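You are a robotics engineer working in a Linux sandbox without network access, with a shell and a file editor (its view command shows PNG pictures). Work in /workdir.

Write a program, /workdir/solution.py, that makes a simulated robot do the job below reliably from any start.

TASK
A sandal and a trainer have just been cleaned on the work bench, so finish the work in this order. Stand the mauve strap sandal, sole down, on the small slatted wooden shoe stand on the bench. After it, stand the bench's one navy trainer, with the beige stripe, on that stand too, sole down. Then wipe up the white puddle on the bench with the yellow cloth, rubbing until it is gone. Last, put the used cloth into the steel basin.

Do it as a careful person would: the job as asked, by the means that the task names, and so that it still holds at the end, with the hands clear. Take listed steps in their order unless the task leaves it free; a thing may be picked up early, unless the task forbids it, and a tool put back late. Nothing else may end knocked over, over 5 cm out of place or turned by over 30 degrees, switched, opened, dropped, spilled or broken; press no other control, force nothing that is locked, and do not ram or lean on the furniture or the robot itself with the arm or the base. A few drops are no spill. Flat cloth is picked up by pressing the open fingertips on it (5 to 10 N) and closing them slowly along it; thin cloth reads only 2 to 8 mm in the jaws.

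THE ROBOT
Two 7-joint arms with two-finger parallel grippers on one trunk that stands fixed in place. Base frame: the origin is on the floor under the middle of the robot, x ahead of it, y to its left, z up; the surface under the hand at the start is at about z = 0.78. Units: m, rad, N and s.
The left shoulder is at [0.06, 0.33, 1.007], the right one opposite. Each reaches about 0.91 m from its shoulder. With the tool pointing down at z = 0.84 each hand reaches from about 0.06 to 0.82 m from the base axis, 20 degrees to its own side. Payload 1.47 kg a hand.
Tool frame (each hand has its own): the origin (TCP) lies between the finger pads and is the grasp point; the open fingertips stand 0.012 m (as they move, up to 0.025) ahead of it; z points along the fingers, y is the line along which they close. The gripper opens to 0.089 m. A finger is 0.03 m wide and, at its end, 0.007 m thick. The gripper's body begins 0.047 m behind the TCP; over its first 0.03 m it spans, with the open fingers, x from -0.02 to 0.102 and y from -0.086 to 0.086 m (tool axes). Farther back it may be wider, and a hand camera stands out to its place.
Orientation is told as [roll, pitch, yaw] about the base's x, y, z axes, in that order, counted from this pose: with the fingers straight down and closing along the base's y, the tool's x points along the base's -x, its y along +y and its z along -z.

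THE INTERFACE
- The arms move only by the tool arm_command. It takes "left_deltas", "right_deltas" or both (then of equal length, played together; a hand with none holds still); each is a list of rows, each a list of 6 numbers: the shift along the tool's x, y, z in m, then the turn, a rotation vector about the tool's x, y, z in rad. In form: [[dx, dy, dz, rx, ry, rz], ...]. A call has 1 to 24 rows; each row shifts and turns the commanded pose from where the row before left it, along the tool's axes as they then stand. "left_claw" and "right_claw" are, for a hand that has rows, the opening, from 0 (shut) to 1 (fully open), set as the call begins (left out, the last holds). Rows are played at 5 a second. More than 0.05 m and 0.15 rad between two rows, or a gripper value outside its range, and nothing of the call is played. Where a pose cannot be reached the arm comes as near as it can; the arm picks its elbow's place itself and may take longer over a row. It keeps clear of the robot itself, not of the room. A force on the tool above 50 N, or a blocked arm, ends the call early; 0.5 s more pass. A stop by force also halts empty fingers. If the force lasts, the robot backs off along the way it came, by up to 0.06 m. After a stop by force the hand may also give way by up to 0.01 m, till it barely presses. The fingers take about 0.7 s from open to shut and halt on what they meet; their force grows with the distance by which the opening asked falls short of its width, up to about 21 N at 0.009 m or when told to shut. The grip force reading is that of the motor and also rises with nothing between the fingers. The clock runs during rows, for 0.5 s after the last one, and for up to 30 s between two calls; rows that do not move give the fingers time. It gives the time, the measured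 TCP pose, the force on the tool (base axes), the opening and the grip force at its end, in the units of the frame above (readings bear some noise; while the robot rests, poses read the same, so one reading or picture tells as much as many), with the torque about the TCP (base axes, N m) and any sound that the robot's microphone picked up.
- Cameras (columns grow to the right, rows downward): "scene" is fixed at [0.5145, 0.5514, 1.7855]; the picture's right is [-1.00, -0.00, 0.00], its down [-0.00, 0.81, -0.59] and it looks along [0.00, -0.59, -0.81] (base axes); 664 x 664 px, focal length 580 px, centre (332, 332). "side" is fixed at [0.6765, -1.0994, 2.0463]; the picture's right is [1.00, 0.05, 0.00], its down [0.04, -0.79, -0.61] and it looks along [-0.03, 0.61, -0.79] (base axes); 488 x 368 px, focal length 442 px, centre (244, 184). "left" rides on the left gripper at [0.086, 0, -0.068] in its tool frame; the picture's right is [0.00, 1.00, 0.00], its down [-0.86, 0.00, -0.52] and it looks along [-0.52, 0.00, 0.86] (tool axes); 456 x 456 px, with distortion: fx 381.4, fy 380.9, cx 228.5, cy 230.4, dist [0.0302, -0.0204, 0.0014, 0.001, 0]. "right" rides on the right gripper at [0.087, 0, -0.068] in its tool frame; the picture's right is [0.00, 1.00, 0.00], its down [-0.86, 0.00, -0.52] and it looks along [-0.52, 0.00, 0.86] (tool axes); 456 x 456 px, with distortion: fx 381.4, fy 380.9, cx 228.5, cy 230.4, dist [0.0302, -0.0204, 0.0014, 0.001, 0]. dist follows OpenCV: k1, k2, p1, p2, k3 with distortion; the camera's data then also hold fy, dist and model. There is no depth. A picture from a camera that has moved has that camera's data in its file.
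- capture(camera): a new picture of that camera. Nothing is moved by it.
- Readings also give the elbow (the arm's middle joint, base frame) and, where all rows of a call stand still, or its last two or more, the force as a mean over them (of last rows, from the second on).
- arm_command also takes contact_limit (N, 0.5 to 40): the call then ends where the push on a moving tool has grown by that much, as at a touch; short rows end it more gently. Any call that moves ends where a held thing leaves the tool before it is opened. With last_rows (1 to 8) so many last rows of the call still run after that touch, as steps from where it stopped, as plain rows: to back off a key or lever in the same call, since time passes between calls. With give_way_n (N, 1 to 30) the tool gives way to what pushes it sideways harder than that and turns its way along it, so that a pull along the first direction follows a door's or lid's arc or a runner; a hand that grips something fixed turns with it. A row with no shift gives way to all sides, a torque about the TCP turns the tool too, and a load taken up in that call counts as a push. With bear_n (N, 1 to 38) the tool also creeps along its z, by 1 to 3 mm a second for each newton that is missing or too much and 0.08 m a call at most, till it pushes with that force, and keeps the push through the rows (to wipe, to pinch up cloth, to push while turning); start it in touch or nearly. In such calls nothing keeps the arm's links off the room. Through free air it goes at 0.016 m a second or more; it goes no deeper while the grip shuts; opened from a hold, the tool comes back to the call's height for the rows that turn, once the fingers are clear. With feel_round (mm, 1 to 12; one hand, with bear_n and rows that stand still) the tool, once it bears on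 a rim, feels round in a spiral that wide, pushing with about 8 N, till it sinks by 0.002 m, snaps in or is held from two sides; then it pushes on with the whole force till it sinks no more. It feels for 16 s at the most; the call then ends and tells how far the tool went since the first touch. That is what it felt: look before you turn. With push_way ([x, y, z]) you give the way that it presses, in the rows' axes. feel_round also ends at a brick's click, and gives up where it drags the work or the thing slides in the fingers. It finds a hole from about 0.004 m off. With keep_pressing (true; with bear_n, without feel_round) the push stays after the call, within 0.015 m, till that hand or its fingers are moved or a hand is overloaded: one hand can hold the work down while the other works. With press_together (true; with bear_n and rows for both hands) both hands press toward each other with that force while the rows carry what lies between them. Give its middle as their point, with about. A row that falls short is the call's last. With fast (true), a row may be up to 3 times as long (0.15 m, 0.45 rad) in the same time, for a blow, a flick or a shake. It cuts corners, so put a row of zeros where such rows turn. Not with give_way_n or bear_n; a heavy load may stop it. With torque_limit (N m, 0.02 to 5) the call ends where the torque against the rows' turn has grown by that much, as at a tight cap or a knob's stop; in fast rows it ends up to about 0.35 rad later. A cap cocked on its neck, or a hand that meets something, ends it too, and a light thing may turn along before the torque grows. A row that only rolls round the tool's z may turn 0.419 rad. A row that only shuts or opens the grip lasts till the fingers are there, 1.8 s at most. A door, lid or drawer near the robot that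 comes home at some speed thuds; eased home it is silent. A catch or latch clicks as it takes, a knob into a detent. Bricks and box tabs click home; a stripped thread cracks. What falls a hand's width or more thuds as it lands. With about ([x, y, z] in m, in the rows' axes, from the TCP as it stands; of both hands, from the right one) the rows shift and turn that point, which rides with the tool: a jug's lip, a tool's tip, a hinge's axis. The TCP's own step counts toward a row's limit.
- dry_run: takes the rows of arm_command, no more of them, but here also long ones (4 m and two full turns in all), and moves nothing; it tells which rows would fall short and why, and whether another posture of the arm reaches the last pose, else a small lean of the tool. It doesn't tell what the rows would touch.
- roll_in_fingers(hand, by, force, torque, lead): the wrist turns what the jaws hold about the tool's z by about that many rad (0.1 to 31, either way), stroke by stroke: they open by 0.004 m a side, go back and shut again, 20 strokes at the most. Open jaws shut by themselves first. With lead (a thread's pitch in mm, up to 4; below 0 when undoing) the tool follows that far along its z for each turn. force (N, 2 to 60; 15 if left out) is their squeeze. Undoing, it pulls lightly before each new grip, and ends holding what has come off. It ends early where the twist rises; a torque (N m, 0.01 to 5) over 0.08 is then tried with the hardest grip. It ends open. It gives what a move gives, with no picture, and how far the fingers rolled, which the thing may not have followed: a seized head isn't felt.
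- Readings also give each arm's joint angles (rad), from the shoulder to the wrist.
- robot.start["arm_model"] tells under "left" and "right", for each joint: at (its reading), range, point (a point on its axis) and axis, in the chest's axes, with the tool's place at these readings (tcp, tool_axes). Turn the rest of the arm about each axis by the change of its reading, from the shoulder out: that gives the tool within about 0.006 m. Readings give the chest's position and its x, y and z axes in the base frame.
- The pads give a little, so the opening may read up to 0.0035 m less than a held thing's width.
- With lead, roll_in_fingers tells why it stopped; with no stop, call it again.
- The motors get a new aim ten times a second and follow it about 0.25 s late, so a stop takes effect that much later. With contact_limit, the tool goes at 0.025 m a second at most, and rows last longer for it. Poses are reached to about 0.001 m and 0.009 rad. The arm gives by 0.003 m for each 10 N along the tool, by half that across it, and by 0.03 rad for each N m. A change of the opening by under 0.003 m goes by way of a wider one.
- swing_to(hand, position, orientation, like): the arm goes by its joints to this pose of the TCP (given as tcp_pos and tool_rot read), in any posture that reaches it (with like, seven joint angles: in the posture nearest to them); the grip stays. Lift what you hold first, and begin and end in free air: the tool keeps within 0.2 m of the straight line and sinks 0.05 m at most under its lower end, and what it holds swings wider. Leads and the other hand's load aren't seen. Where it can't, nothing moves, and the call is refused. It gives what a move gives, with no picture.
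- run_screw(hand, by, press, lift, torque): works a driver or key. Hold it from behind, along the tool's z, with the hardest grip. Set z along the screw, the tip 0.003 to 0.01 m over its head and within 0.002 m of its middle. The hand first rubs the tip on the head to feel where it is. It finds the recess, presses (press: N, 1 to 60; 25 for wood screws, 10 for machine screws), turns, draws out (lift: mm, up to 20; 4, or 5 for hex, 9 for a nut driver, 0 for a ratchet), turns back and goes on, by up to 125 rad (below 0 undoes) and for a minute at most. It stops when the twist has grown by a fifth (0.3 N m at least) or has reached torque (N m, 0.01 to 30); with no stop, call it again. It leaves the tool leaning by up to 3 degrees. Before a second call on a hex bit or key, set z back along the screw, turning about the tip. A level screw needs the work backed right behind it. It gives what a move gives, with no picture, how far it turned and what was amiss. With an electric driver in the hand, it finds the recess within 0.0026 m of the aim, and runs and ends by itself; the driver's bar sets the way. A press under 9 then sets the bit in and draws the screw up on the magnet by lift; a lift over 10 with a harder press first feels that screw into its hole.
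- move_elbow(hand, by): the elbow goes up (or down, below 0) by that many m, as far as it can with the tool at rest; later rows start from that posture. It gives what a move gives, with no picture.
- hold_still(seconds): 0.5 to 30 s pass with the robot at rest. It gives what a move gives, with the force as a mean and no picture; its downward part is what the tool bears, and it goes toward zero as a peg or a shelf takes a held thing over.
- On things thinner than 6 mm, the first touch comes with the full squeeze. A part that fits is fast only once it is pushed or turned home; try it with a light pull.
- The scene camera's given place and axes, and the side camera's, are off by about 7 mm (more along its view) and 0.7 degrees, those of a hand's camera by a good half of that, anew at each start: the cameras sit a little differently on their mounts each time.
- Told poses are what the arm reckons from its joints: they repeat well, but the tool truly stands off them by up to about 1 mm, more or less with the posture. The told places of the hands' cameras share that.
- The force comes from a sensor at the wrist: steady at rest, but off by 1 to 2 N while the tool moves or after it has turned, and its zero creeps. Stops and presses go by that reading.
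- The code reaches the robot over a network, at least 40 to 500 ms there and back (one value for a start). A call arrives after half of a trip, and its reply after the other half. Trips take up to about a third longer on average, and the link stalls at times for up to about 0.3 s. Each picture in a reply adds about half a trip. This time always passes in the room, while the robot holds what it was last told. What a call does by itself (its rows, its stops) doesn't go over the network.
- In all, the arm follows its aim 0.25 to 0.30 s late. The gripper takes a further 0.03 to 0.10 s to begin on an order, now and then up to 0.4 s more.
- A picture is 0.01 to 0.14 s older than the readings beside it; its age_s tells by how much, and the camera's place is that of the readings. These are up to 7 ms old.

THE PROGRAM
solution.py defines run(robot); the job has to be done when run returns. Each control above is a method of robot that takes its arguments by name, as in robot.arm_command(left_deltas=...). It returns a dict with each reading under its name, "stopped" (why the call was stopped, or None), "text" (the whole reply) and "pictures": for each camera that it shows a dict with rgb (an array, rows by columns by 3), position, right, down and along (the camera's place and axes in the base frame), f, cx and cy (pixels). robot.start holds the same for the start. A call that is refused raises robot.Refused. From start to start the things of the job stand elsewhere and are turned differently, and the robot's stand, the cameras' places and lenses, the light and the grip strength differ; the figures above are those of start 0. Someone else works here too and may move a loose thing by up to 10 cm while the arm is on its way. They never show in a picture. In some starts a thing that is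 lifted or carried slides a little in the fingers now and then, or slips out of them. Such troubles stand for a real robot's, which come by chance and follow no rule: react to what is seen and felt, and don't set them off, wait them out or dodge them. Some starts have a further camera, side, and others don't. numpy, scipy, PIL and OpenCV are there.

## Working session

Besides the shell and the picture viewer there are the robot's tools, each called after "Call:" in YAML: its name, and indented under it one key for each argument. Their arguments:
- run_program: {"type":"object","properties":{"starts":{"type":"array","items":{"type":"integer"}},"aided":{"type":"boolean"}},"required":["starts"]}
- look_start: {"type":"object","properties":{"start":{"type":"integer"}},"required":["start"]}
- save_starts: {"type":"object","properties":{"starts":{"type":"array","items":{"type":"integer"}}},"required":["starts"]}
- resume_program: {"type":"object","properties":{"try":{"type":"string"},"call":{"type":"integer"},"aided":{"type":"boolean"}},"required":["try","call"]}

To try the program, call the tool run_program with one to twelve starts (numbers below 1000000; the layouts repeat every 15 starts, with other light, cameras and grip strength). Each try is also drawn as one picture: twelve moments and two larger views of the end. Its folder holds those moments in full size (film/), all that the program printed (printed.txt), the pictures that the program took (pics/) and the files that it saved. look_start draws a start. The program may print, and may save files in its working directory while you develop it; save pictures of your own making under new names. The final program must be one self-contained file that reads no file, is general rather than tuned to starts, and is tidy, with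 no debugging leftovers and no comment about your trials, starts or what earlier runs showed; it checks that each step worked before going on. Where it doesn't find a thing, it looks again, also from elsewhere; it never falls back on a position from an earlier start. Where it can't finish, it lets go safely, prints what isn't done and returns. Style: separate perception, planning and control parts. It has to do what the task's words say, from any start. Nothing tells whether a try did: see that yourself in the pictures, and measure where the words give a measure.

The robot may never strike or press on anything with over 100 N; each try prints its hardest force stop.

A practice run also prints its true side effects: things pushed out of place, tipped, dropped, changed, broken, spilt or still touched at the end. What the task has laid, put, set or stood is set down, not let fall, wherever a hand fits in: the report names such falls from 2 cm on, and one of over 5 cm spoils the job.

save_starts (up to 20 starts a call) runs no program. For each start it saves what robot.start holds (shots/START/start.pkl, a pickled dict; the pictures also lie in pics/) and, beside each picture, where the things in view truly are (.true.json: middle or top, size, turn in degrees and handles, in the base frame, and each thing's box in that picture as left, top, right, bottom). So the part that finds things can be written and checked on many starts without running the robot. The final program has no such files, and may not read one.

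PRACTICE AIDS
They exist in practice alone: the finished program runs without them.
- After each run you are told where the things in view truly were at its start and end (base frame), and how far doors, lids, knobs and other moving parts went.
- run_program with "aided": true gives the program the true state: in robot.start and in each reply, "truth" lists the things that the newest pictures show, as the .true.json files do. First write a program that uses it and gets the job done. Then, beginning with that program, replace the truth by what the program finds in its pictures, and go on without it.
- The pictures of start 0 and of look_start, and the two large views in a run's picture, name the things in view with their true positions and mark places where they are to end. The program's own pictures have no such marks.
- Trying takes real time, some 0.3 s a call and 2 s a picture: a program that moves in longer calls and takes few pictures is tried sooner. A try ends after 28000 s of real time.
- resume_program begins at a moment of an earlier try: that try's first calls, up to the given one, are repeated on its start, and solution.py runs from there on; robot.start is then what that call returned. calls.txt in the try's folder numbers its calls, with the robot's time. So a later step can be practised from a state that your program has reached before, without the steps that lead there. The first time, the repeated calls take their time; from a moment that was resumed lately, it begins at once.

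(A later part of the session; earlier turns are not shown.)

```bash
cd /workdir; sed -n 1,520p solution.py
```

```text
"""Stand the sandal and the trainer on the shoe stand, wipe up the puddle, put the cloth in the basin.

The parts, in order: geometry, models of the things, perception, planning, control, the job.
Units are m, rad, N and s, in the robot's base frame unless said otherwise.
"""
from collections import Counter, defaultdict
from contextlib import suppress
from dataclasses import dataclass, replace
from functools import partial
from itertools import product

import cv2
import numpy as np
from scipy.spatial import cKDTree
from scipy.spatial.transform import Rotation

BENCH_Z = 0.78
HANDS = ("left", "right")
SHOULDER = {"left": np.array([0.06, 0.33, 1.007]), "right": np.array([0.06, -0.33, 1.007])}
WORK_AREA = ((0.15, 1.1), (-0.9, 0.9))
UP = np.array([0.0, 0.0, 1.0])


class GiveUp(Exception):
    """A step cannot be finished."""


# ======================================================================== geometry

def wrap(angle):
    return (angle + np.pi) % (2 * np.pi) - np.pi


def turn(vector):
    return Rotation.from_rotvec(vector).as_matrix()


def level(heading):
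    return np.array([np.cos(heading), np.sin(heading), 0.0])


def bearing(vector):
    return float(np.arctan2(vector[1], vector[0]))


@dataclass(frozen=True)
class Pose:
    """A frame: its origin p, and its axes as the columns of R."""
    p: np.ndarray
    R: np.ndarray

    def __matmul__(self, other):
        return Pose(self.p + self.R @ other.p, self.R @ other.R)

    def inverse(self):
        return Pose(-self.R.T @ self.p, self.R.T)

    def out(self, points):
        return np.asarray(points) @ self.R.T + self.p

    def into(self, points):
        return (np.asarray(points) - self.p) @ self.R

    def shifted(self, shift):
        return Pose(self.p + shift, self.R)

    def at_height(self, z):
        return Pose(np.array([self.p[0], self.p[1], z]), self.R)

    @property
    def heading(self):
        return bearing(self.R[:, 0])


def upright(position, heading=0.0):
    return Pose(np.array(position, float), turn(heading * UP))


def tool_axes(heading, lean=0.0, toward=None):
    """Tool x along `heading`, the fingers leaning from straight down toward the heading `toward`."""
    swing = lean * level((heading if toward is None else toward) - np.pi / 2)
    return turn(swing) @ turn(heading * UP) @ np.diag([1.0, -1.0, -1.0])


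def swing_and_heading(axes):
    """Split tool axes into the lean from straight down (a rotation vector) and the heading."""
    normal = np.cross(-UP, axes[:, 2])
    size = np.linalg.norm(normal)
    swing = normal * np.arctan2(size, -axes[2, 2]) / max(size, 1e-9)
    return swing, bearing(turn(-swing) @ axes[:, 0])


def box(x, y, z):
    return np.array(list(product(x, y, z)), float)


def ring(radius, z, count=28):
    angles = np.linspace(0, 2 * np.pi, count, endpoint=False)
    return np.c_[radius * np.cos(angles), radius * np.sin(angles), np.full(count, z)]


# ======================================================================== models of the things
#
# A thing's frame has its origin under its middle, z up and x along it (a shoe's toe is at +x).
# Its shape is a list of convex pieces, each with the look it has in a picture.

@dataclass(frozen=True, eq=False)
class Thing:
    """`mark` is the thing's own colour. A sighting needs `least_mark` and `least_match` to be
    believed, and `good_match` to be acted on. `headings` are the turns from which a search begins."""
    name: str
    size: tuple
    pieces: list
    mark: str
    least_mark: float
    least_match: float
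    good_match: float
    headings: tuple


def loft(sections):
    """Convex pieces between successive cross-sections."""
    return [np.vstack(pair) for pair in zip(sections, sections[1:])]


def section(x, *levels):
    """A cross-section at x, from (half width, height) pairs."""
    return np.array([(x, side * width, z) for width, z in levels for side in (-1, 1)])


def arch(x_from, x_to, path):
    return loft([np.array([(x_from, y, z), (x_to, y, z)]) for y, z in path])


SOLE_OUTLINE = [(-0.122, 0.004), (-0.112, 0.019), (-0.097, 0.029), (-0.075, 0.034), (-0.015, 0.035),
                (0.040, 0.044), (0.062, 0.044), (0.092, 0.034), (0.112, 0.019), (0.122, 0.004)]
TOE_STRAP = [(-0.047, 0.008), (-0.045, 0.030), (-0.022, 0.044), (0.022, 0.046), (0.045, 0.032), (0.047, 0.008)]
INSTEP_STRAP = [(-0.037, 0.024), (-0.034, 0.055), (-0.014, 0.080), (0.016, 0.089), (0.040, 0.072), (0.039, 0.024)]
CREASED_INSTEP_STRAP = [(-0.037, 0.024), (-0.036, 0.042), (0.036, 0.042), (0.037, 0.024)]
HEEL_STRAP = [(-0.040, -0.039), (-0.095, -0.033), (-0.120, -0.013), (-0.120, 0.016), (-0.095, 0.036), (-0.040, 0.040)]


def sandal_pieces(instep_strap):
    footbed = loft([section(x, (width, 0.014), (width, 0.017)) for x, width in SOLE_OUTLINE])
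    straps = arch(0.039, 0.071, TOE_STRAP) + arch(-0.037, -0.006, instep_strap) \
        + loft([np.array([(x, y, 0.027), (x, y, 0.049)]) for x, y in HEEL_STRAP])
    return [("footbed", piece) for piece in footbed] + [("strap", piece) for piece in straps]


SANDAL = Thing("sandal", (0.244, 0.096, 0.09), sandal_pieces(INSTEP_STRAP),
               "mauve", 0.2, 0.4, 0.73, tuple(np.arange(12) * np.pi / 6))
# The instep strap stays folded once it has been pinched.
CREASED_SANDAL = replace(SANDAL, pieces=sandal_pieces(CREASED_INSTEP_STRAP))

# x, then the upper's half width and height at the welt, at its shoulder and at its top
TRAINER_SECTIONS = [(-0.123, 0.022, 0.026, 0.016, 0.060, 0.004, 0.088),
                    (-0.106, 0.036, 0.032, 0.030, 0.060, 0.026, 0.104),
                    (-0.086, 0.037, 0.031, 0.038, 0.060, 0.040, 0.086),
                    (-0.019, 0.038, 0.026, 0.033, 0.059, 0.020, 0.095),
                    (0.036, 0.042, 0.028, 0.037, 0.050, 0.010, 0.078),
                    (0.072, 0.043, 0.028, 0.038, 0.043, 0.015, 0.060),
                    (0.109, 0.031, 0.026, 0.028, 0.035, 0.010, 0.046),
                    (0.123, 0.014, 0.030, 0.012, 0.036, 0.004, 0.036)]

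TRAINER = Thing(
    "trainer", (0.259, 0.091, 0.11),
    [("upper", piece) for piece in loft([section(row[0], row[1:3], row[3:5], row[5:7]) for row in TRAINER_SECTIONS])],
    "navy", 0.15, 0.4, 0.63, tuple(np.arange(12) * np.pi / 6))

STAND = Thing(
    "shoe stand", (0.43, 0.26, 0.066),
    [("slats", box((-0.215, 0.215), (-0.13, 0.13), (0.054, 0.066)))]
    + [("slats", box((-0.21, 0.21), (y - 0.011, y + 0.011), (0.03, 0.054))) for y in (-0.115, 0.115)],
    "red", 0.3, 0.2, 0.28, tuple(np.arange(6) * np.pi / 6))

BASIN_RADIUS = 0.122
BASIN = Thing("basin", (0.244, 0.244, 0.078), [("steel", ring(BASIN_RADIUS, 0.078))], "grey", 0.6, 0.7, 0.8, (0.0,))


def standing(z, pose):
    return upright((*pose.p[:2], z), pose.heading)


def propped(shoe, stand, pose):
    """The pose of a shoe that lies about here, with one end on the stand's edge and the other on the bench."""
    local = stand.into(pose.p)[:2]
    beyond = np.abs(local) - np.array(STAND.size[:2]) / 2
    axis = np.argmax(beyond)
    outward = np.sign(local[axis]) * stand.R[:, axis]
    flat = standing(BENCH_Z, pose)
    extent = np.linalg.norm((outward @ flat.R)[:2] * shoe.size[:2]) / 2 - 0.01
    overhang = np.clip(beyond[axis], 0, extent - 0.01)
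    tilt = np.arcsin(min(STAND.size[2] / (extent + 1.06 * overhang), 0.65))
    return Pose(flat.p + (overhang - beyond[axis]) * outward + extent * np.sin(tilt) * UP,
                turn(tilt * np.cross(UP, outward)) @ flat.R)


FULL_OPENING = 0.0887
UPPER_ARM, FOREARM, FOREARM_CRANK = 0.2977, 0.3512, 0.2225
WRIST_BEHIND_TCP, WRIST_OFFSET = 0.247, 0.076
GRIPPER_BODY = [np.vstack([box((-0.022, 0.022), (-0.06, 0.0, 0.06), (-0.047, -0.07, -0.095)), ring(0.046, -0.12, 8)]),
                np.vstack([ring(0.046, z, 8) for z in (-0.12, -0.17, -0.22, -0.29)]),
                box((-0.062, -0.03), (-0.025, 0.025), (-0.13, -0.085)),
                box((0.07, 0.11), (-0.022, 0.022), (-0.10, -0.056))]


def fingertip_length(width):
    """How far the fingertips stand ahead of the TCP; they swing forward as they close."""
    return 0.025 - 0.013 * (width / FULL_OPENING) ** 2


def finger_pieces(width):
    """The fingers and their knuckles, in the tool frame."""
    inner, tip = width / 2, fingertip_length(width)
    pieces = []
    for side in (-1, 1):
        pieces.append(np.vstack([box((-0.016, 0.016), (side * inner, side * (inner + 0.007)), (tip,)),
                                 box((-0.016, 0.016), (side * inner, side * (inner + 0.014)), (tip - 0.035,))]))
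        pieces.append(np.vstack([box((-0.018, 0.018), (side * inner, side * (inner + 0.02)), (tip - 0.03,)),
                                 box((-0.018, 0.018), (side * inner, side * (inner + 0.041)), (-0.05, -0.077))]))
    return pieces


def wrist_point(hand, tool):
    along = tool.R[:, 2]
    behind = tool.p - WRIST_BEHIND_TCP * along
    outward = level(bearing(behind - SHOULDER[hand]))
    outward -= (outward @ along) * along
    return behind - WRIST_OFFSET * outward / np.linalg.norm(outward)


def arm_pieces(hand, tool, elbow):
    joints = [SHOULDER[hand] - 0.3 * UP, SHOULDER[hand], elbow, wrist_point(hand, tool),
              tool.out((0, 0, -WRIST_BEHIND_TCP))]
    cube = box(*[(-0.055, 0.055)] * 3)
    return [np.vstack([a + cube, b + cube]) for a, b in zip(joints, joints[1:])]

# ======================================================================== perception

def soft(*tests):
    """+1 where all tests clearly hold, -1 where one clearly fails."""
    return np.clip(np.minimum.reduce(tests), -1, 1).astype(np.float32)


def colour_maps(rgb):
    """How much each pixel looks like each material. Colours are taken relative to the
    bench's wood, which cancels the camera's exposure and colour cast."""
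    logs = np.log(cv2.GaussianBlur(rgb.astype(np.float32), (0, 0), 0.8) + 8)
    shades = np.dstack([logs[..., 0] - logs[..., 1], logs[..., 2] - logs[..., 1], logs.mean(axis=2)])
    hue, saturation, value = cv2.split(cv2.cvtColor(rgb, cv2.COLOR_RGB2HSV))
    wood = (hue > 7) & (hue < 19) & (saturation > 70) & (value > 50)
    wood_shade = np.median(shades[wood], axis=0) if wood.mean() > 0.02 else (0.33, -0.30, 4.65)
    redder, bluer, lighter = np.moveaxis(shades - wood_shade, 2, 0)
    cool = 1.56 * bluer - 1.72 * redder
    pink = 0.74 * bluer + 0.67 * redder
    maps = {"grey": soft((cool - 0.45) / 0.2, (1.8 - cool) / 0.2),
            "mauve": soft((pink - 0.12) / 0.05, (cool - 0.25) / 0.15, (1.15 - cool) / 0.15),
            "red": soft((pink - 0.09) / 0.04, (0.3 - cool) / 0.15, (bluer + 0.2) / 0.1, (0.58 - redder) / 0.1),
            "navy": soft((cool - 1.14) / 0.08, (1.8 - cool) / 0.2, (0.3 - lighter) / 0.2, (pink + 0.04) / 0.04),
            "yellow": soft((0.4 * np.clip(lighter - 0.25, 0, 0.7) - 0.3 - bluer) / 0.15, (0.15 - redder) / 0.1,
                           (-0.3 - bluer - redder) / 0.1),
            "white": soft((cool - 0.55) / 0.2, (0.1 - pink) / 0.05, (lighter - 0.1) / 0.15),
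            "wood": soft((0.4 - abs(cool)) / 0.15, (0.09 - abs(pink)) / 0.04)}
    not_wood = np.maximum(maps["grey"], maps["mauve"])
    maps["strap"] = 0.4 * not_wood + 0.6 * maps["mauve"]
    maps["footbed"] = 0.6 * not_wood + 0.4 * np.minimum(maps["grey"], -maps["mauve"])
    maps["upper"] = np.minimum(soft((cool - 0.6) / 0.2, (1.8 - cool) / 0.2, (0.4 - lighter) / 0.2),
                               0.75 + 0.25 * maps["navy"])
    maps["slats"] = np.maximum(maps["red"], 0) - 0.7 * np.maximum(maps["wood"], 0)
    maps["steel"] = maps["grey"]
    maps["pallor"] = cool.astype(np.float32)
    return maps


@dataclass(frozen=True)
class Camera:
    pose: Pose
    focal: np.ndarray
    centre: np.ndarray
    distortion: tuple

    @staticmethod
    def of(picture):
        axes = np.column_stack([picture["right"], picture["down"], picture["along"]])
        return Camera(Pose(np.array(picture["position"], float), axes),
                      np.array([picture["f"], picture.get("fy", picture["f"])]),
                      np.array([picture["cx"], picture["cy"]]), tuple(picture.get("dist", np.zeros(5))))

    def shifted(self, shift):
        return replace(self, pose=self.pose.shifted(shift))

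    def project(self, points):
        return self.pixels(self.pose.into(points))

    def pixels(self, local):
        depth = np.maximum(local[..., 2], 0.01)
        x, y = local[..., 0] / depth, local[..., 1] / depth
        k1, k2, p1, p2, k3 = self.distortion
        r2 = np.minimum(x * x + y * y, 1.0)
        gain = 1 + r2 * (k1 + r2 * (k2 + r2 * k3))
        bent = np.stack([x * gain + 2 * p1 * x * y + p2 * (r2 + 2 * x * x),
                         y * gain + 2 * p2 * x * y + p1 * (r2 + 2 * y * y)], axis=-1)
        return np.clip(bent * self.focal + self.centre, -4000, 4000)


def paint(canvas, pixels, value):
    hull = cv2.convexHull(np.round(pixels * 16).astype(np.int32))
    cv2.fillConvexPoly(canvas, hull, value, cv2.LINE_8, 4)


def clear_of(pieces, camera, shape):
    """A mask of the picture that is 1 where none of the convex pieces is in the way."""
    hidden = np.zeros(shape, np.uint8)
    for piece in pieces:
        if camera.pose.into(piece)[:, 2].max() > 0.02:
            paint(hidden, camera.project(piece), 1)
    return 1 - cv2.dilate(hidden, np.ones((9, 9), np.uint8))


class View:
    """A picture as material maps, which are zero where the robot hides the scene."""

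    def __init__(self, rgb, camera, robot_pieces):
        self.camera = camera
        self.clear = clear_of(robot_pieces, camera, rgb.shape[:2])
        self.maps = {name: values * self.clear for name, values in colour_maps(rgb).items()}
        self.maps["clear"] = self.clear.astype(np.float32)

    def sample(self, name, points):
        """A map's values at a 2-D grid of points in space."""
        pixels = self.camera.project(points).astype(np.float32)
        return cv2.remap(self.maps[name], pixels[..., 0], pixels[..., 1], cv2.INTER_LINEAR)

    def silhouette(self, thing, pose, margin=0):
        """The picture's window round a thing, and the mask of each look in it."""
        counts = np.cumsum([len(piece) for _, piece in thing.pieces])
        pixels = self.camera.project(pose.out(np.vstack([piece for _, piece in thing.pieces])))
        limit = self.clear.shape[::-1]
        low = np.clip(pixels.min(axis=0) - 1 - margin, 0, limit).astype(int)
        high = np.clip(pixels.max(axis=0) + 2 + margin, 0, limit).astype(int)
        if np.any(high <= low):
            return None, {}
        looks = list(dict.fromkeys(look for look, _ in thing.pieces))
        labels = np.zeros((high - low)[::-1], np.uint8)
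        for (look, _), corners in zip(thing.pieces, np.split(pixels - low, counts)):
            paint(labels, corners, looks.index(look) + 1)
        window = np.s_[low[1]:high[1], low[0]:high[0]]
        return window, {look: labels == index + 1 for index, look in enumerate(looks)}

    def share_hidden(self, points, pieces):
        """The share of the points that these convex pieces would hide."""
        columns, rows = np.clip(self.camera.project(points), 0, np.array(self.clear.shape[::-1]) - 1).astype(int).T
        return 1 - clear_of(pieces, self.camera, self.clear.shape)[rows, columns].mean()

    def pixel_area(self, point):
        return (np.linalg.norm(point - self.camera.pose.p) / self.camera.focal[0]) ** 2

    def evidence(self, thing, pose):
        """The area (pixels) that looks as the thing would at this pose, less the area that does not."""
        window, masks = self.silhouette(thing, pose)
        return sum(float(self.maps[look][window][mask].sum()) for look, mask in masks.items())


@dataclass(frozen=True)
class Sighting:
    """A fitted pose. `match` is how well the inside looks right (-1 to 1), `mark` the share with
    the thing's own colour, `apart` the share of its border that looks different, and `seen`
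    the share of it that is in view."""
    pose: Pose
    match: float
    mark: float
    apart: float
    seen: float

    @property
    def quality(self):
        return self.match * np.sqrt(self.apart)


def judge(thing, pose, view):
    border = max(3, int(0.012 / np.sqrt(view.pixel_area(pose.p))))
    window, masks = view.silhouette(thing, pose, border + 1)
    if window is None:
        return Sighting(pose, -1.0, 0.0, 0.0, 0.0)
    clear = view.clear[window] > 0
    whole = np.any(list(masks.values()), axis=0)
    inside = whole & clear
    rim = (cv2.dilate(whole.astype(np.uint8), np.ones((2 * border + 1,) * 2, np.uint8)) > 0) & ~whole & clear
    if inside.sum() < 50 or not rim.any():
        return Sighting(pose, -1.0, 0.0, 0.0, 0.0)
    alike = np.max([view.maps[look][window] for look in masks], axis=0)
    corners = view.camera.project(pose.out(np.vstack([piece for _, piece in thing.pieces])))
    framed = np.mean(np.all((corners >= 0) & (corners < view.clear.shape[::-1]), axis=1))
    return Sighting(pose, view.evidence(thing, pose) / inside.sum(),
                    float(np.mean(view.maps[thing.mark][window][inside] > 0)),
                    float(np.mean(alike[rim] < 0.3)), framed * inside.sum() / whole.sum())


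def fit(thing, pose, view, coarsest=0.016, finest=0.0005, rest=lambda pose: pose):
    """Slide and turn a thing, in ever smaller moves, till its outline suits the picture best.
    `rest` gives the pose in which it lies at each place."""
    pose = rest(pose)
    moves = [(level(pose.heading), 0.0), (level(pose.heading + np.pi / 2), 0.0)]
    if len(thing.headings) > 1:
        moves.append((np.zeros(3), 2 / thing.size[0]))
    best, scale = view.evidence(thing, rest(pose)), coarsest
    while scale >= finest:
        improved = False
        for (shift, angle), step in product(moves, (scale, -scale)):
            moved = Pose(pose.p + step * shift, turn(step * angle * UP) @ pose.R)
            value = view.evidence(thing, rest(moved))
            if value > best:
                pose, best, improved = moved, value, True
        if not improved:
            scale /= 2
    return rest(pose)


def plan_grid(x_range, y_range, z, cell):
    xs, ys = np.meshgrid(np.arange(*x_range, cell), np.arange(*y_range, cell), indexing="ij")
    return np.dstack([xs, ys, np.full_like(xs, z)])


def ring_mean(values, inner, outer):
    """At each cell, the mean of the values between these distances (cells) from it."""
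    offsets = np.arange(-int(outer), int(outer) + 1)
    distance = np.hypot(offsets[:, None], offsets)
    kernel = ((distance >= inner) & (distance <= outer)).astype(np.float32)
    return cv2.filter2D(values, -1, kernel / kernel.sum())


def colour_spots(thing, view, count=5):
    """Places in the work area where the thing's own colour stands out from the bench round it."""
    cell = 0.005
    grid = plan_grid(*WORK_AREA, BENCH_Z + 0.8 * thing.size[2], cell)
    present = np.maximum(view.sample(thing.mark, grid), 0)
    bench = np.maximum(np.maximum(view.sample("wood", grid), view.sample("red", grid)), 0)
    radius = 0.5 * np.sqrt(thing.size[0] * thing.size[1]) / cell
    standing_out = ring_mean(present, 0, radius) - ring_mean(present, radius, 1.4 * radius)
    standing_out *= np.sqrt(np.maximum(ring_mean(bench, radius, 2.5 * radius), 0))
    spots = []
    for _ in range(count):
        index = np.unravel_index(np.argmax(standing_out), standing_out.shape)
        if standing_out[index] < 0.003:
            break
        spots.append(grid[index])
        standing_out[np.linalg.norm(grid - grid[index], axis=2) < 0.5 * thing.size[0]] = 0
    return spots


def is_sound(thing, sighting):
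    """Whether a sighting can be believed. Gloss round a thing may blur its border, if its inside is convincing."""
    least_apart = 0.55 if sighting.match < 0.8 else 0.45 if thing is BASIN else 0.3
    in_work_area = all(low < value < high for value, (low, high) in zip(sighting.pose.p, WORK_AREA))
    return in_work_area and sighting.match > thing.least_match and sighting.mark > thing.least_mark \
        and sighting.apart > least_apart and sighting.seen > 0.4


def near_any(point, spots):
    return any(np.linalg.norm((point - spot)[:2]) < 0.06 for spot in spots)


def search(thing, view, rests_at, last_pose=None, not_at=()):
    """The best sighting of a thing, or None. It is first sought where it last was.
    `rests_at` gives the ways in which it may lie at a place; the spots `not_at` are left out."""
    def best_of(poses):
        sightings = [judge(thing, pose, view) for pose in poses if not near_any(pose.p, not_at)]
        return max((s for s in sightings if is_sound(thing, s)), key=lambda s: s.quality * s.seen ** 0.25, default=None)

    poses = [] if last_pose is None else [fit(thing, last_pose, view, rest=rest) for rest in rests_at(last_pose.p)]
    nearby = best_of(poses)
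    if nearby is not None and nearby.match > thing.good_match:
        return nearby
    for spot in colour_spots(thing, view):
        for rest in rests_at(spot):
            rough = [fit(thing, upright(spot, heading), view, 0.032, 0.016, rest) for heading in thing.headings]
            rough.sort(key=lambda pose: -view.evidence(thing, pose))
            poses += [fit(thing, pose, view, 0.008, 0.001, rest) for pose in rough[:3]]
    return best_of(poses)


CELL = 0.002


def grown(mask, cells):
    return cv2.dilate(mask.astype(np.uint8), np.ones((2 * cells + 1,) * 2, np.uint8)) > 0


def shrunk(mask, cells):
    return ~grown(~mask, cells)


@dataclass(frozen=True)
class Patch:
    """A region of one colour: its points, how deep inside it each lies, and how much of its border is bare wood."""
    points: np.ndarray
    depths: np.ndarray
    on_wood: float

    @property
    def heart(self):
        return self.points[np.argmax(self.depths)]

    @property
    def area(self):
        return len(self.points) * CELL ** 2


def patches(view, name, z):
    """The regions that look like a material, as laid on the level z, the largest first."""
    grid = plan_grid(*WORK_AREA, z, CELL)
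    mask = grown(shrunk(view.sample(name, grid) > 0, 1), 1)
    wood = np.maximum(view.sample("wood", grid), view.sample("red", grid)) > 0
    found = []
    for contour in cv2.findContours(mask.astype(np.uint8), cv2.RETR_EXTERNAL, cv2.CHAIN_APPROX_NONE)[0]:
        if cv2.contourArea(contour) * CELL ** 2 > 5e-4:
            region = cv2.drawContours(np.zeros(mask.shape, np.uint8), [contour], -1, 1, -1)
            depths = CELL * cv2.GaussianBlur(cv2.distanceTransform(region, cv2.DIST_L2, 5), (0, 0), 3)
            inside = mask & (region > 0)
            found.append(Patch(grid[inside], depths[inside], float(wood[grown(region, 4) & ~grown(region, 1)].mean())))
```

```bash
cd /workdir; sed -n 520,1090p solution.py
```

```text
            found.append(Patch(grid[inside], depths[inside], float(wood[grown(region, 4) & ~grown(region, 1)].mean())))
    return sorted(found, key=lambda patch: -patch.area)


def find_cloth(view, z=BENCH_Z + 0.025):
    return next((patch for patch in patches(view, "yellow", z) if patch.area > 0.003), None)


def cloth_lies_at(view, spot):
    return view.sample("yellow", plan_grid(*(spot[:2, None] + (-0.02, 0.02)), spot[2] + 0.02, CELL)).mean() > 0


def cloth_lies_in(view, basin):
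    """Whether the basin's steel shows where it should, with all of the cloth inside its rim."""
    cloth = find_cloth(view, BENCH_Z + BASIN.size[2])
    wall = basin.out(ring(BASIN_RADIUS - 0.014, BASIN.size[2] - 0.012))
    return cloth is not None and np.mean(view.sample("grey", wall[None]) > 0) > 0.3 \
        and np.mean(distance_to(BASIN, basin, cloth.points, True) < 0) > 0.95


def find_puddle(view, ruled_out):
    """Of the white patches that are not ruled out by their place, a sizeable one with the most bare bench round it."""
    possible = [patch for patch in patches(view, "white", BENCH_Z)
                if 0.002 < patch.area < 0.03 and patch.on_wood > 0.6 and not ruled_out(patch.heart)]
    return max(possible, key=lambda patch: patch.on_wood ** 2 * min(patch.area, 0.006), default=None)


class PuddleWatch:
    """Follows the wiping in the pictures of one fixed camera; even a thin film makes the wood paler."""

    def __init__(self, view, puddle, occupied):
        x, y, _ = puddle.points.mean(axis=0)
        self.grid = plan_grid((x - 0.12, x + 0.12), (y - 0.12, y + 0.12), BENCH_Z, CELL)
        self.first, self.first_seen = self.last, self.last_seen = self.read(view)
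        wood, white, yellow = (view.sample(name, self.grid) > 0 for name in ("wood", "white", "yellow"))
        other_things = grown(shrunk(~(wood | white | yellow), 2), 6)
        wood &= ~occupied(self.grid)
        self.wet = (cKDTree(puddle.points).query(self.grid)[0] < 0.015) & ~other_things
        tinted_by_cloth = grown(yellow, 15)
        self.bare = shrunk(wood, 2) & ~tinted_by_cloth
        self.bench = shrunk(wood | self.wet, 3)

    def read(self, view):
        seen = shrunk((view.sample("clear", self.grid) > 0.99) & (view.sample("yellow", self.grid) <= 0), 5)
        return cv2.GaussianBlur(view.sample("pallor", self.grid), (0, 0), 1.2), seen

    def traces(self, view):
        """Points that are still wet, have only come clean since the picture before, or cannot be seen."""
        now, seen = self.read(view)
        dry = self.bare & seen & self.first_seen
        if dry.sum() < 500:
            return self.grid[self.wet]
        now -= np.median((now - self.first)[dry])
        marks = seen & (dry & (now > self.first + 0.14) | self.wet & (now > 0.7)
                        | self.bench & self.last_seen & (self.last > now + 0.12))
        hidden = self.wet & ~(seen & self.last_seen)
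        if hidden.sum() > 0.15 * self.wet.sum():
            marks |= hidden
        self.last, self.last_seen = now, seen
        return self.grid[shrunk(marks, 1)]


FINGER_OUTLINE = np.array([(0.015, 0.0515, -0.008), (0.015, 0.0515, 0.0115), (0.015, 0.0444, 0.0115),
                           (-0.015, 0.0444, 0.0115), (-0.015, 0.0444, -0.015)])


def mounting_error(brightness, camera):
    """The shift (tool axes) of a hand camera from its told place that puts the open fingers' outline
    on the dark edges in `brightness`. `camera` is given in the tool frame."""
    points, normals = [], []
    for side in (-1, 1):
        outline = FINGER_OUTLINE * (1, side, 1)
        middle = camera.project(outline).mean(axis=0)
        for a, b in zip(outline, outline[1:]):
            ends = camera.project(np.array([a, b]))
            normal = np.array([ends[0, 1] - ends[1, 1], ends[1, 0] - ends[0, 0]])
            normal *= np.sign(normal @ (ends.mean(axis=0) - middle)) / np.linalg.norm(normal)
            points += list(np.linspace(a, b, 10)[2:-2])
            normals += [normal] * 6
    points, normals = np.array(points), np.array(normals)
    shift = np.zeros(3)
    for step, count, gap in ((0.0015, 11, 4.0), (0.0005, 4, 2.0), (0.0002, 3, 1.5)):
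        shifts = shift + step * box(*[np.arange(-count, count + 1)] * 3)
        pixels = camera.project(points - shifts[:, None])
        outer, inner = (cv2.remap(brightness, (pixels + way * gap * normals).astype(np.float32), None,
                                  cv2.INTER_LINEAR, borderMode=cv2.BORDER_REPLICATE) for way in (1, -1))
        shift = shifts[np.argmax(np.tanh(1.5 * (outer - inner)).sum(axis=1))]
    return shift


def robot_outline(rig, camera_name):
    """Convex pieces, in the base frame, of the robot's parts that this camera may have in view."""
    pieces = []
    for hand in HANDS:
        tool = rig.tool(hand)
        pieces += [tool.out(piece) for piece in finger_pieces(rig.width(hand))]
        if camera_name != hand:
            pieces += [tool.out(piece) for piece in GRIPPER_BODY]
        if camera_name not in HANDS:
            pieces += arm_pieces(hand, tool, rig.elbow(hand))
    return pieces


class Eyes:
    """Takes pictures, and corrects each camera's told place."""

    def __init__(self, robot, rig):
        self.robot, self.rig = robot, rig
        self.fixed = [name for name in ("scene", "side") if name in robot.start["pictures"]]
        self.bias = {name: np.zeros(3) for name in self.fixed}
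        self.mount = {hand: np.zeros(3) for hand in HANDS}
        self.finger_pictures = {hand: [] for hand in HANDS}
        for hand in HANDS:
            if hand in robot.start["pictures"]:
                self.calibrate_hand(hand, robot.start["pictures"][hand])

    def calibrate_hand(self, hand, picture):
        if self.rig.width(hand) > FULL_OPENING - 0.001 and len(self.finger_pictures[hand]) < 4:
            self.finger_pictures[hand].append(np.log(picture["rgb"][..., 0].astype(np.float32) + 8))
            camera = Camera.of(picture)
            camera = replace(camera, pose=self.rig.tool(hand).inverse() @ camera.pose)
            self.mount[hand] = mounting_error(np.mean(self.finger_pictures[hand], axis=0), camera)

    def look(self, name):
        picture = self.robot.capture(camera=name)["pictures"][name]
        if name in HANDS:
            self.calibrate_hand(name, picture)
            shift = self.rig.tool(name).R @ self.mount[name]
        else:
            shift = self.bias[name]
        return View(picture["rgb"], Camera.of(picture).shifted(shift), robot_outline(self.rig, name))


# ======================================================================== planning

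TRAVEL_Z = BENCH_Z + 0.23
CLUTTER_Z = BENCH_Z + 0.1
HOVER = 0.075
CLOTH_HANG = 0.2
LONGEST_REACH = 0.636
HAND_CAMERA = np.array([0.086, 0.0, -0.068])
HAND_CAMERA_AXIS = np.array([-0.518, 0.0, 0.855])


@dataclass(frozen=True)
class Grip:
    """Where a shoe is held, in its frame, with the fingers closing across it.
    `leans` gives the allowed leans (degrees) of the tool toward its own x, for x along the toe and along
    the heel, and `flex` how much the lean may change on the way. `widths` bounds the opening in a
    sound hold. `sag` is how much lower than at rest the shoe's lowest point hangs when carried."""
    point: tuple
    leans: tuple
    flex: float
    widths: tuple
    sag: float

    def tool(self, backward, lean):
        return Pose(np.array(self.point), tool_axes(np.pi * backward, np.radians(lean)))


STRAP_PINCH = Grip((-0.022, 0.002, 0.068), ((-10, 0, 10, 20, 30, 40), (0, 10, 20, 30, 40, 48)),
                   20, (0.0015, 0.02), 0.045)
FOLD_PINCH = replace(STRAP_PINCH, point=(-0.022, 0.0, 0.057), sag=0.055)
SOLE_WAIST = Grip((-0.022, 0.0, 0.026), ((-10, 0, 10, 20, 30, 40), (0, 10, 20, 30, 40)), 0, (0.06, 0.082), 0.015)
TRAINER_WAIST = Grip((-0.012, 0.0, 0.061), ((-10, 0, 10, 20, 26), (12, 20, 30)), 0, (0.07, 0.086), 0.015)
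GRIPS = {SANDAL: (STRAP_PINCH,), CREASED_SANDAL: (SOLE_WAIST, FOLD_PINCH), TRAINER: (TRAINER_WAIST,)}


def posture(hand, tool):
    """With the elbow up: the wrist's distance from the shoulder, its bend, the tool's lean out
    of the arm's plane, its twist, and the elbow's place."""
    wrist = wrist_point(hand, tool) - SHOULDER[hand]
    span, azimuth = np.linalg.norm(wrist), bearing(wrist)
    rise = np.arctan2(wrist[2], np.hypot(*wrist[:2]))
    slope = rise - np.arccos(np.clip((span ** 2 + FOREARM ** 2 - UPPER_ARM ** 2) / (2 * span * FOREARM), -1, 1))
    along = tool.R[:, 2]
    bend = slope - FOREARM_CRANK + np.pi / 2 - np.arctan2(along @ level(azimuth), -along[2])
    sideways = abs(np.arcsin(along @ level(azimuth + np.pi / 2)))
    twist = wrap(swing_and_heading(tool.R)[1] - azimuth)
    elbow = SHOULDER[hand] + wrist - FOREARM * (np.cos(slope) * level(azimuth) + np.sin(slope) * UP)
    return span, bend, sideways, twist, elbow


def strain(hand, tool):
    """0 for an easy pose, more toward the arm's limits, infinite beyond them."""
    span, bend, sideways, twist, _ = posture(hand, tool)
    from_axis = np.linalg.norm((wrist_point(hand, tool) - SHOULDER[hand])[:2])
    if span > LONGEST_REACH or from_axis < 0.12 or bend < -0.35 or abs(twist) > 2.6:
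        return np.inf
    return (max(0, span - 0.59) / 0.046) ** 2 + max(0, abs(twist) - 1.8) + 2 * max(0, 0.5 + sideways - bend) \
        + 10 * max(0, 0.2 - from_axis) + 10 * (bend < -0.1)


def path(hand, start, end, step, start_twist=None):
    """Tool poses on the straight way from start to end, turning the way that the wrist allows."""
    (swing0, heading0), (swing1, _) = swing_and_heading(start.R), swing_and_heading(end.R)
    azimuth0, azimuth1 = (bearing(wrist_point(hand, pose) - SHOULDER[hand]) for pose in (start, end))
    near = azimuth0 + (posture(hand, start)[3] if start_twist is None else start_twist)
    heading0 = near + wrap(heading0 - near)
    heading1 = azimuth0 + wrap(azimuth1 - azimuth0) + posture(hand, end)[3]
    rotation = abs(heading1 - heading0) + np.linalg.norm(swing1 - swing0)
    count = int(max(1, np.ceil(np.linalg.norm(end.p - start.p) / step), np.ceil(rotation / min(0.13, 3.3 * step))))
    return [Pose(start.p + t * (end.p - start.p),
                 turn(swing0 + t * (swing1 - swing0)) @ tool_axes(heading0 + t * (heading1 - heading0)))
            for t in np.arange(1, count + 1) / count]


def park_pose(hand):
    azimuth = np.radians(72 if hand == "left" else -72)
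    return Pose(SHOULDER[hand] + 0.38 * level(azimuth) + 0.08 * UP, tool_axes(azimuth))


def view_pose(hand, target, distance, slant=0.0):
    """An easy pose from which the hand's camera sees the target, about `slant` off straight down."""
    azimuth = bearing(target - SHOULDER[hand])
    options = []
    for lean, back in product(np.radians(np.arange(0, 76, 6)), (0.0, 0.05, 0.1, 0.2, 0.3)):
        axes = tool_axes(azimuth, lean)
        tool = Pose(target - axes @ (distance * HAND_CAMERA_AXIS + HAND_CAMERA) - back * level(azimuth), axes)
        tool = tool.at_height(max(tool.p[2], TRAVEL_Z))
        options.append((2 * strain(hand, tool) + abs(lean - 0.56 - slant) + 8 * back, tool))
    cost, tool = min(options, key=lambda option: option[0])
    return tool if np.isfinite(cost) else None


def footprint(thing, pose):
    """Points along the edge of the area that a thing covers."""
    length, width = thing.size[0] / 2, thing.size[1] / 2
    sides = box(np.linspace(-0.8 * length, 0.8 * length, 5), (-width, width), (0,))
    return pose.out(np.vstack([sides, box((-length, length), (0,), (0,))]))


def displacement(thing, before, after):
    return np.linalg.norm(footprint(thing, after) - footprint(thing, before), axis=1).max()


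def distance_to(thing, pose, points, flat=False):
    """Signed distance of each point from a thing's bounding shape, or from its plan if `flat`."""
    local = pose.into(points)
    if thing is BASIN:
        beyond = np.hypot(local[..., :1], local[..., 1:2]) - BASIN_RADIUS
    else:
        beyond = np.abs(local[..., :2]) - np.array(thing.size[:2]) / 2
    if not flat:
        beyond = np.concatenate([beyond, local[..., 2:] - thing.size[2]], axis=-1)
    return np.linalg.norm(np.maximum(beyond, 0), axis=-1) + np.minimum(beyond.max(axis=-1), 0)


def gripper_points(width):
    return np.vstack(GRIPPER_BODY + finger_pieces(width))


def clearance(points, obstacles, flat=False):
    return min((distance_to(thing, pose, points, flat).min() for thing, pose in obstacles), default=1.0)


def crowding(gap, wanted):
    """0 while a gap is as wide as wanted, steeply more below that."""
    return (max(0, wanted - gap) / (0.5 * wanted)) ** 2


def stands_on(stand, shoe, margin=0.0):
    """Whether a shoe is at the stand's top with the length of its sole over the slats."""
    sole = shoe.out(box((-0.09, 0.09), (-0.025, 0.025), (0,)))
    return abs(shoe.p[2] - BENCH_Z - STAND.size[2]) < 0.01 and distance_to(STAND, stand, sole, True).max() < -margin


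def stand_slots(stand):
    """Poses for a shoe across the stand, each with a cost for being near its edges."""
    alongs = (-0.15, -0.13, -0.1, -0.06, -0.02, 0.02, 0.06, 0.1, 0.13, 0.15)
    acrosses = (0, -0.015, 0.015, -0.028, 0.028)
    for along, across, heading, skew in product(alongs, acrosses, (np.pi / 2, -np.pi / 2), (0, -0.15, 0.15)):
        slot = stand @ upright((along, across, STAND.size[2]), heading + skew)
        if abs(along) + 0.13 * abs(skew) < 0.151 and across * stand.R[0, 1] <= 0:
            yield slot, 25 * abs(across) + 1500 * across ** 2 + 3 * abs(skew) + 15 * max(0, abs(along) - 0.12)


@dataclass(frozen=True)
class Transfer:
    """`hold` and `release` are the tool in the shoe's frame as it is taken and as it is set down,
    `slot` is the shoe's place in the stand's frame."""
    hand: str
    grip: Grip
    hold: Pose
    release: Pose
    slot: Pose
    cost: float


def raised(pose, height):
    """A shoe's pose when it has been lifted and levelled."""
    return standing(pose.p[2] + height, pose)


def carry_path(shoe, plan, start, end, obstacles):
    """Tool poses from over `start` to over `end` that keep the shoe just clear of all that it passes."""
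    way = [start] + path(plan.hand, start, end, 0.025)
    places = np.array([tool.p[:2] for tool in way])
    lowest = []
    for tool in way:
        hanging = upright(tool.p, swing_and_heading(tool.R)[1] - swing_and_heading(plan.hold.R)[1])
        edge = footprint(shoe, hanging @ upright(-plan.hold.p))
        tops = [pose.p[2] + thing.size[2] + 0.015 for thing, pose in obstacles
                if distance_to(thing, pose, edge, True).min() < 0.025]
        if np.linalg.norm((tool.p - end.p)[:2]) > 0.06:
            tops.append(CLUTTER_Z)
        lowest.append(max(tops, default=CLUTTER_Z) + plan.grip.sag + plan.hold.p[2])
    ramps = np.array(lowest) - 0.7 * np.linalg.norm(places[:, None] - places, axis=2)
    return [tool.at_height(z) for tool, z in zip(way, ramps.max(axis=1))]


def transfer_options(shoe, grip, pose, stand, others, hands):
    """Ways to take a shoe from `pose` to a free place on the stand, costed by their two ends alone."""
    gripper = gripper_points(FULL_OPENING)
    shelved = [(thing, place) for thing, place in others if place.p[2] > BENCH_Z + 0.03]
    slots = []
    for slot, cost in stand_slots(stand):
        gap = clearance(footprint(shoe, slot), shelved, True)
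        if gap > 0.012:
            slots.append((slot, cost + crowding(gap, 0.06) + 1.5 * np.linalg.norm(slot.p - pose.p)))
    for hand, backward in product(hands, (0, 1)):
        picks = {}
        for lean in grip.leans[backward]:
            pick, lifted = (place @ grip.tool(backward, lean) for place in (pose, raised(pose, 0.1 + grip.sag)))
            cost = strain(hand, pick) + strain(hand, lifted) + 0.02 * abs(lean) \
                + crowding(clearance(pick.out(gripper), others + [(STAND, stand)]), 0.015)
            if np.isfinite(cost):
                picks[lean] = cost, posture(hand, pick)[3]
        for last_lean in grip.leans[backward]:
            firsts = [(cost + 0.04 * abs(lean - last_lean), twist, lean) for lean, (cost, twist) in picks.items()
                      if abs(lean - last_lean) <= grip.flex]
            if not firsts:
                continue
            pick_cost, twist, lean = min(firsts)
            hold, release = grip.tool(backward, lean), grip.tool(backward, last_lean)
            for slot, slot_cost in slots:
                place = slot @ release
                cost = pick_cost + slot_cost + strain(hand, place.shifted((grip.sag + 0.015) * UP))
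                if np.isfinite(cost):
                    cost += strain(hand, place) + crowding(clearance(place.out(gripper), others), 0.02) \
                        + 0.3 * abs(posture(hand, place)[3] - twist)
                    yield Transfer(hand, grip, hold, release, stand.inverse() @ slot, cost)


def plan_transfer(shoe, grip, pose, stand, others, hands=HANDS, hindrances=()):
    """The easiest way to take a shoe to the stand, or None. `hindrances` rate how a slot hampers later work."""
    options = [replace(option, cost=option.cost + sum(rate(option.slot) for rate in hindrances))
               for option in transfer_options(shoe, grip, pose, stand, others, hands)]
    best = None
    for option in sorted(options, key=lambda option: option.cost):
        if best is not None and option.cost > best.cost:
            break
        start, end = raised(pose, 0.0) @ option.hold, stand @ option.slot @ option.release
        way = carry_path(shoe, option, start, end, others + [(STAND, stand)])
        cost = option.cost + 0.3 * max(strain(option.hand, tool) for tool in way[::2])
        if cost < (np.inf if best is None else best.cost):
            best = replace(option, cost=cost)
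    return best


def room_for(shoe, grip, pose, stand):
    """A function that tells how hard it is to bring this shoe once another one stands in a given slot."""
    easiest = {}
    for option in transfer_options(shoe, grip, pose, stand, [], HANDS):
        along = round(option.slot.p[0], 3)
        easiest[along] = min(option.cost, easiest.get(along, np.inf))
    return lambda slot: min([20.0] + [cost + 3 * crowding(abs(along - slot.p[0]) - 0.1, 0.07)
                                      for along, cost in easiest.items()])


def room_to_wipe(shoe, puddle, stand):
    """A function that tells how much this shoe, in a given slot, crowds the hand that wipes."""
    wet = stand.into(puddle.points[::40])
    return lambda slot: 1.5 * crowding(distance_to(shoe, slot, wet, True).min(), 0.1)


def way_out(shoe, pose, stand):
    """A small level shift that frees a shoe which lies against the stand."""
    edge = footprint(shoe, pose)
    if pose.p[2] > BENCH_Z + 0.03 or distance_to(STAND, stand, edge, True).min() > 0.015:
        return np.zeros(3)
    shifts = [0.015 * level(stand.heading + quarter * np.pi / 2) for quarter in range(4)]
    return max(shifts, key=lambda shift: distance_to(STAND, stand, edge + shift, True).min())


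def plan_press(hand, points, width, obstacles, lift, facing=None):
    """The cost, and the tool axes, of pressing the fingertips on each of `points`. The tool leans
    between outward and the heading `facing`; without one, only so that both fingertips meet the surface."""
    points = np.array(points)
    extremes = points[np.unique([points[:, :2].argmin(axis=0), points[:, :2].argmax(axis=0)])]
    azimuth = bearing(points.mean(axis=0) - SHOULDER[hand])
    gripper = gripper_points(width) - (0, 0, fingertip_length(width))
    towards = [None] if facing is None else azimuth + wrap(facing - azimuth) * np.array([0.0, 0.5, 1.0])
    options = []
    for twist, lean, toward in product(np.radians(np.arange(-135, 136, 15)), np.radians((0, 8, 16, 24, 32)), towards):
        axes = tool_axes(azimuth + twist, lean, toward)
        tips = extremes - fingertip_length(width) * axes[:, 2]
        cost = max(strain(hand, Pose(tip + z * UP, axes)) for tip in tips for z in (0, lift)) \
            + 2.5 * lean + 0.1 * abs(twist)
        if np.isfinite(cost):
            cost += 2 * crowding(clearance(points[:, None] + gripper @ axes.T, obstacles), 0.03)
        options.append((cost, axes))
    return min(options, key=lambda option: option[0])


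def along_strokes(corners):
    return np.vstack([np.linspace(a, b, 5) for a, b in zip(corners, corners[1:])])


def pinch_spot(cloth, stand, basin, obstacles):
    """The point under the cloth, on the bench, the stand or the basin's floor, where it is best pinched."""
    points = cloth.points
    room = np.min([distance_to(thing, pose, points, True) for thing, pose in obstacles], axis=0)
    off_others = [distance_to(thing, pose, points, True) for thing, pose in obstacles if thing is not STAND]
    on_stand = np.min([-distance_to(STAND, stand, points, True)] + off_others, axis=0)
    in_basin = 0.07 - np.linalg.norm(basin.into(points)[:, :2], axis=1)
    rooms = np.array([room, on_stand, in_basin])
    support, index = np.unravel_index(np.argmax(cloth.depths - 3 * np.maximum(0, 0.05 - rooms)), rooms.shape)
    return np.array([*points[index, :2], BENCH_Z + (0.0, STAND.size[2], 0.003)[support]]), (None, STAND, BASIN)[support]


def wiping_strokes(wet, margin, crosswise, stand, obstacles):
    """The corners of back-and-forth strokes over the wet points, kept a little off the obstacles."""
    frame = upright(wet.mean(axis=0), stand.heading + (np.pi / 2 if crosswise else 0))
    local = frame.into(wet)
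    low, high = local.min(axis=0) - margin, local.max(axis=0) + margin
    corners = []
    for index, y in enumerate(np.linspace(low[1], high[1], int(np.ceil((high[1] - low[1]) / 0.025)) + 1)):
        lane = frame.out(box(np.linspace(low[0], high[0], 30), (y,), (0,)))
        lane = [point for point in lane if clearance(point, obstacles, True) > 0.045]
        corners += [lane[0], lane[-1]][::1 if index % 2 else -1] if lane else []
    return np.array(corners)


def plan_stand_by(hand, wet, view, stand):
    """A pose in which the arm and its hanging cloth leave a fixed camera's view of the wet place free."""
    centre = wet.mean(axis=0)
    around = np.vstack([centre + scale * (wet[::7] - centre) for scale in (1.5, 2.3)])
    options = []
    for along, back in product((-0.4, -0.3, -0.22, 0.22, 0.3, 0.4), (0.0, 0.04)):
        point = centre + along * stand.R[:, 0] - back * level(bearing(stand.p - centre)) + CLOTH_HANG * UP
        for lean in (0.0, 0.35):
            tool = Pose(point, tool_axes(bearing(point - SHOULDER[hand]), lean))
            pieces = arm_pieces(hand, tool, posture(hand, tool)[4]) + [tool.out(piece) for piece in GRIPPER_BODY] \
                + [point + box((-0.05, 0.05), (-0.05, 0.05), (0.0, -CLOTH_HANG))]
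            effort = strain(hand, tool) + 2 * abs(along) + 5 * back + lean + 2 * abs(point[1] - SHOULDER[hand][1])
            options.append((30 * view.share_hidden(around, pieces) + effort, tool))
    return min(options, key=lambda option: option[0])[1]


def plan_drop(hand, basin):
    """The pose over the basin, and the lowest pose in it, from which to let the cloth go."""
    azimuth = bearing(basin.p - SHOULDER[hand])
    gripper = gripper_points(0.6 * FULL_OPENING)
    options = []
    for lean, short in product(np.radians(np.arange(0, 56, 5)), (0.0, 0.01, 0.02, 0.035)):
        axes = tool_axes(azimuth, lean)
        tool = Pose(basin.p - short * level(azimuth) - 0.02 * axes[:, 2], axes)
        local = basin.into(tool.out(gripper))
        wall = np.interp(np.hypot(local[:, 0], local[:, 1]), (0.05, 0.095), (0.02, BASIN.size[2] + 0.012))
        low = tool.shifted((wall - local[:, 2]).max() * UP)
        high = tool.at_height(BENCH_Z + BASIN.size[2] + CLOTH_HANG - 0.01)
        options.append((strain(hand, low) + strain(hand, high) + 2 * lean + 40 * short, high, low))
    return min(options, key=lambda option: option[0])


def detour(start, end, stand):
    """Points to pass on the way so that a hanging cloth goes round the stand, not over it."""
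    corners = stand.out(box((-0.31, 0.31), (-0.22, 0.22), (0,)))
    routes = [[]] + [[np.array([*corner[:2], end[2]])] for corner in corners if corner[0] < stand.p[0]]

    def cost(route):
        stops = [start] + route + [end]
        points = np.vstack([np.linspace(a, b, 15) for a, b in zip(stops, stops[1:])])
        length = np.linalg.norm(np.diff(points, axis=0), axis=1)
        return length.sum() + 60 * length @ np.maximum(0, 0.07 - distance_to(STAND, stand, points[1:], True))
    return min(routes, key=cost)


# ======================================================================== control

DONE, TOUCHED, LOST, FAILED = "done", "touched", "lost", "failed"
STILL = [0.0] * 6
MOST_ROWS = 24


def rows_through(start, poses):
    steps = [a.inverse() @ b for a, b in zip([start] + poses, poses)]
    return [[float(v) for v in np.r_[step.p, Rotation.from_matrix(step.R).as_rotvec()]] for step in steps]


class Rig:
    """Moves the arms to poses in the base frame and keeps the latest readings."""

    def __init__(self, robot):
        self.robot = robot
        self.reading = robot.start
        self.aim = {hand: self.tool(hand) for hand in HANDS}
        self.twist_sign = {}
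        for hand in HANDS:
            model = robot.start["arm_model"][hand]
            self.twist_sign[hand] = -np.sign(np.dot(model["axis"][-1], model["tool_axes"][2]))

    def tool(self, hand):
        axes = Rotation.from_euler("xyz", self.reading[hand + "_tool_rot"]).as_matrix() @ np.diag([-1.0, 1.0, -1.0])
        return Pose(np.array(self.reading[hand + "_tcp_pos"], float), axes)

    def width(self, hand):
        return self.reading[hand + "_gripper_width"]

    def elbow(self, hand):
        return np.array(self.reading[hand + "_elbow"], float)

    def twist(self, hand):
        return self.twist_sign[hand] * self.reading[hand + "_joint angles"][-1]

    def play(self, hand, rows, **options):
        try:
            self.reading = self.robot.arm_command(**{hand + "_deltas": rows}, **options)
        except self.robot.Refused:
            return FAILED
        stopped = self.reading["stopped"] or ""
        if "left the tool" in stopped:
            return LOST
        if "as much as was asked" in stopped:
            return TOUCHED
        return FAILED if stopped or "out of reach" in self.reading["text"] else DONE

    def follow(self, hand, poses, **options):
        """Pass through closely spaced poses and come to rest at the last."""
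        rows = rows_through(self.aim[hand], poses) + [STILL]
        outcome = DONE
        while rows and outcome == DONE:
            outcome = self.play(hand, rows[:MOST_ROWS], **options)
            rows = rows[MOST_ROWS:]
        measured = self.tool(hand)
        on_aim = outcome == DONE and np.linalg.norm(measured.p - poses[-1].p) < 0.003 and "bear_n" not in options
        self.aim[hand] = poses[-1] if on_aim else measured
        return outcome

    def move(self, hand, *targets, step=0.04, **options):
        """Go by straight lines through the targets, `step` a row."""
        poses, twist = [], self.twist(hand)
        for start, target in zip((self.aim[hand],) + targets, targets):
            poses += path(hand, start, target, step, twist)
            twist = None
        return self.follow(hand, poses, **options)

    def grip(self, hand, opening, **options):
        outcome = self.play(hand, [STILL] * (6 if options else 1), **{hand + "_claw": opening}, **options)
        if options or outcome != DONE:
            self.aim[hand] = self.tool(hand)
        return outcome

    def raise_elbow(self, hand):
        droop = (posture(hand, self.aim[hand])[4] - self.elbow(hand))[2]
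        if droop > 0.015:
            with suppress(self.robot.Refused):
                self.reading = self.robot.move_elbow(hand=hand, by=float(droop))
            self.aim[hand] = self.tool(hand)

    def travel(self, hand, target):
        """Take the empty hand up, across at a safe height, and to the target."""
        here = self.aim[hand]
        stops = [here.at_height(TRAVEL_Z)] if here.p[2] < TRAVEL_Z - 0.01 else []
        outcome = self.move(hand, *stops, target.at_height(max(target.p[2], TRAVEL_Z)), step=0.045)
        self.raise_elbow(hand)
        if outcome == DONE and target.p[2] < TRAVEL_Z:
            outcome = self.move(hand, target, step=0.025)
        return outcome
```

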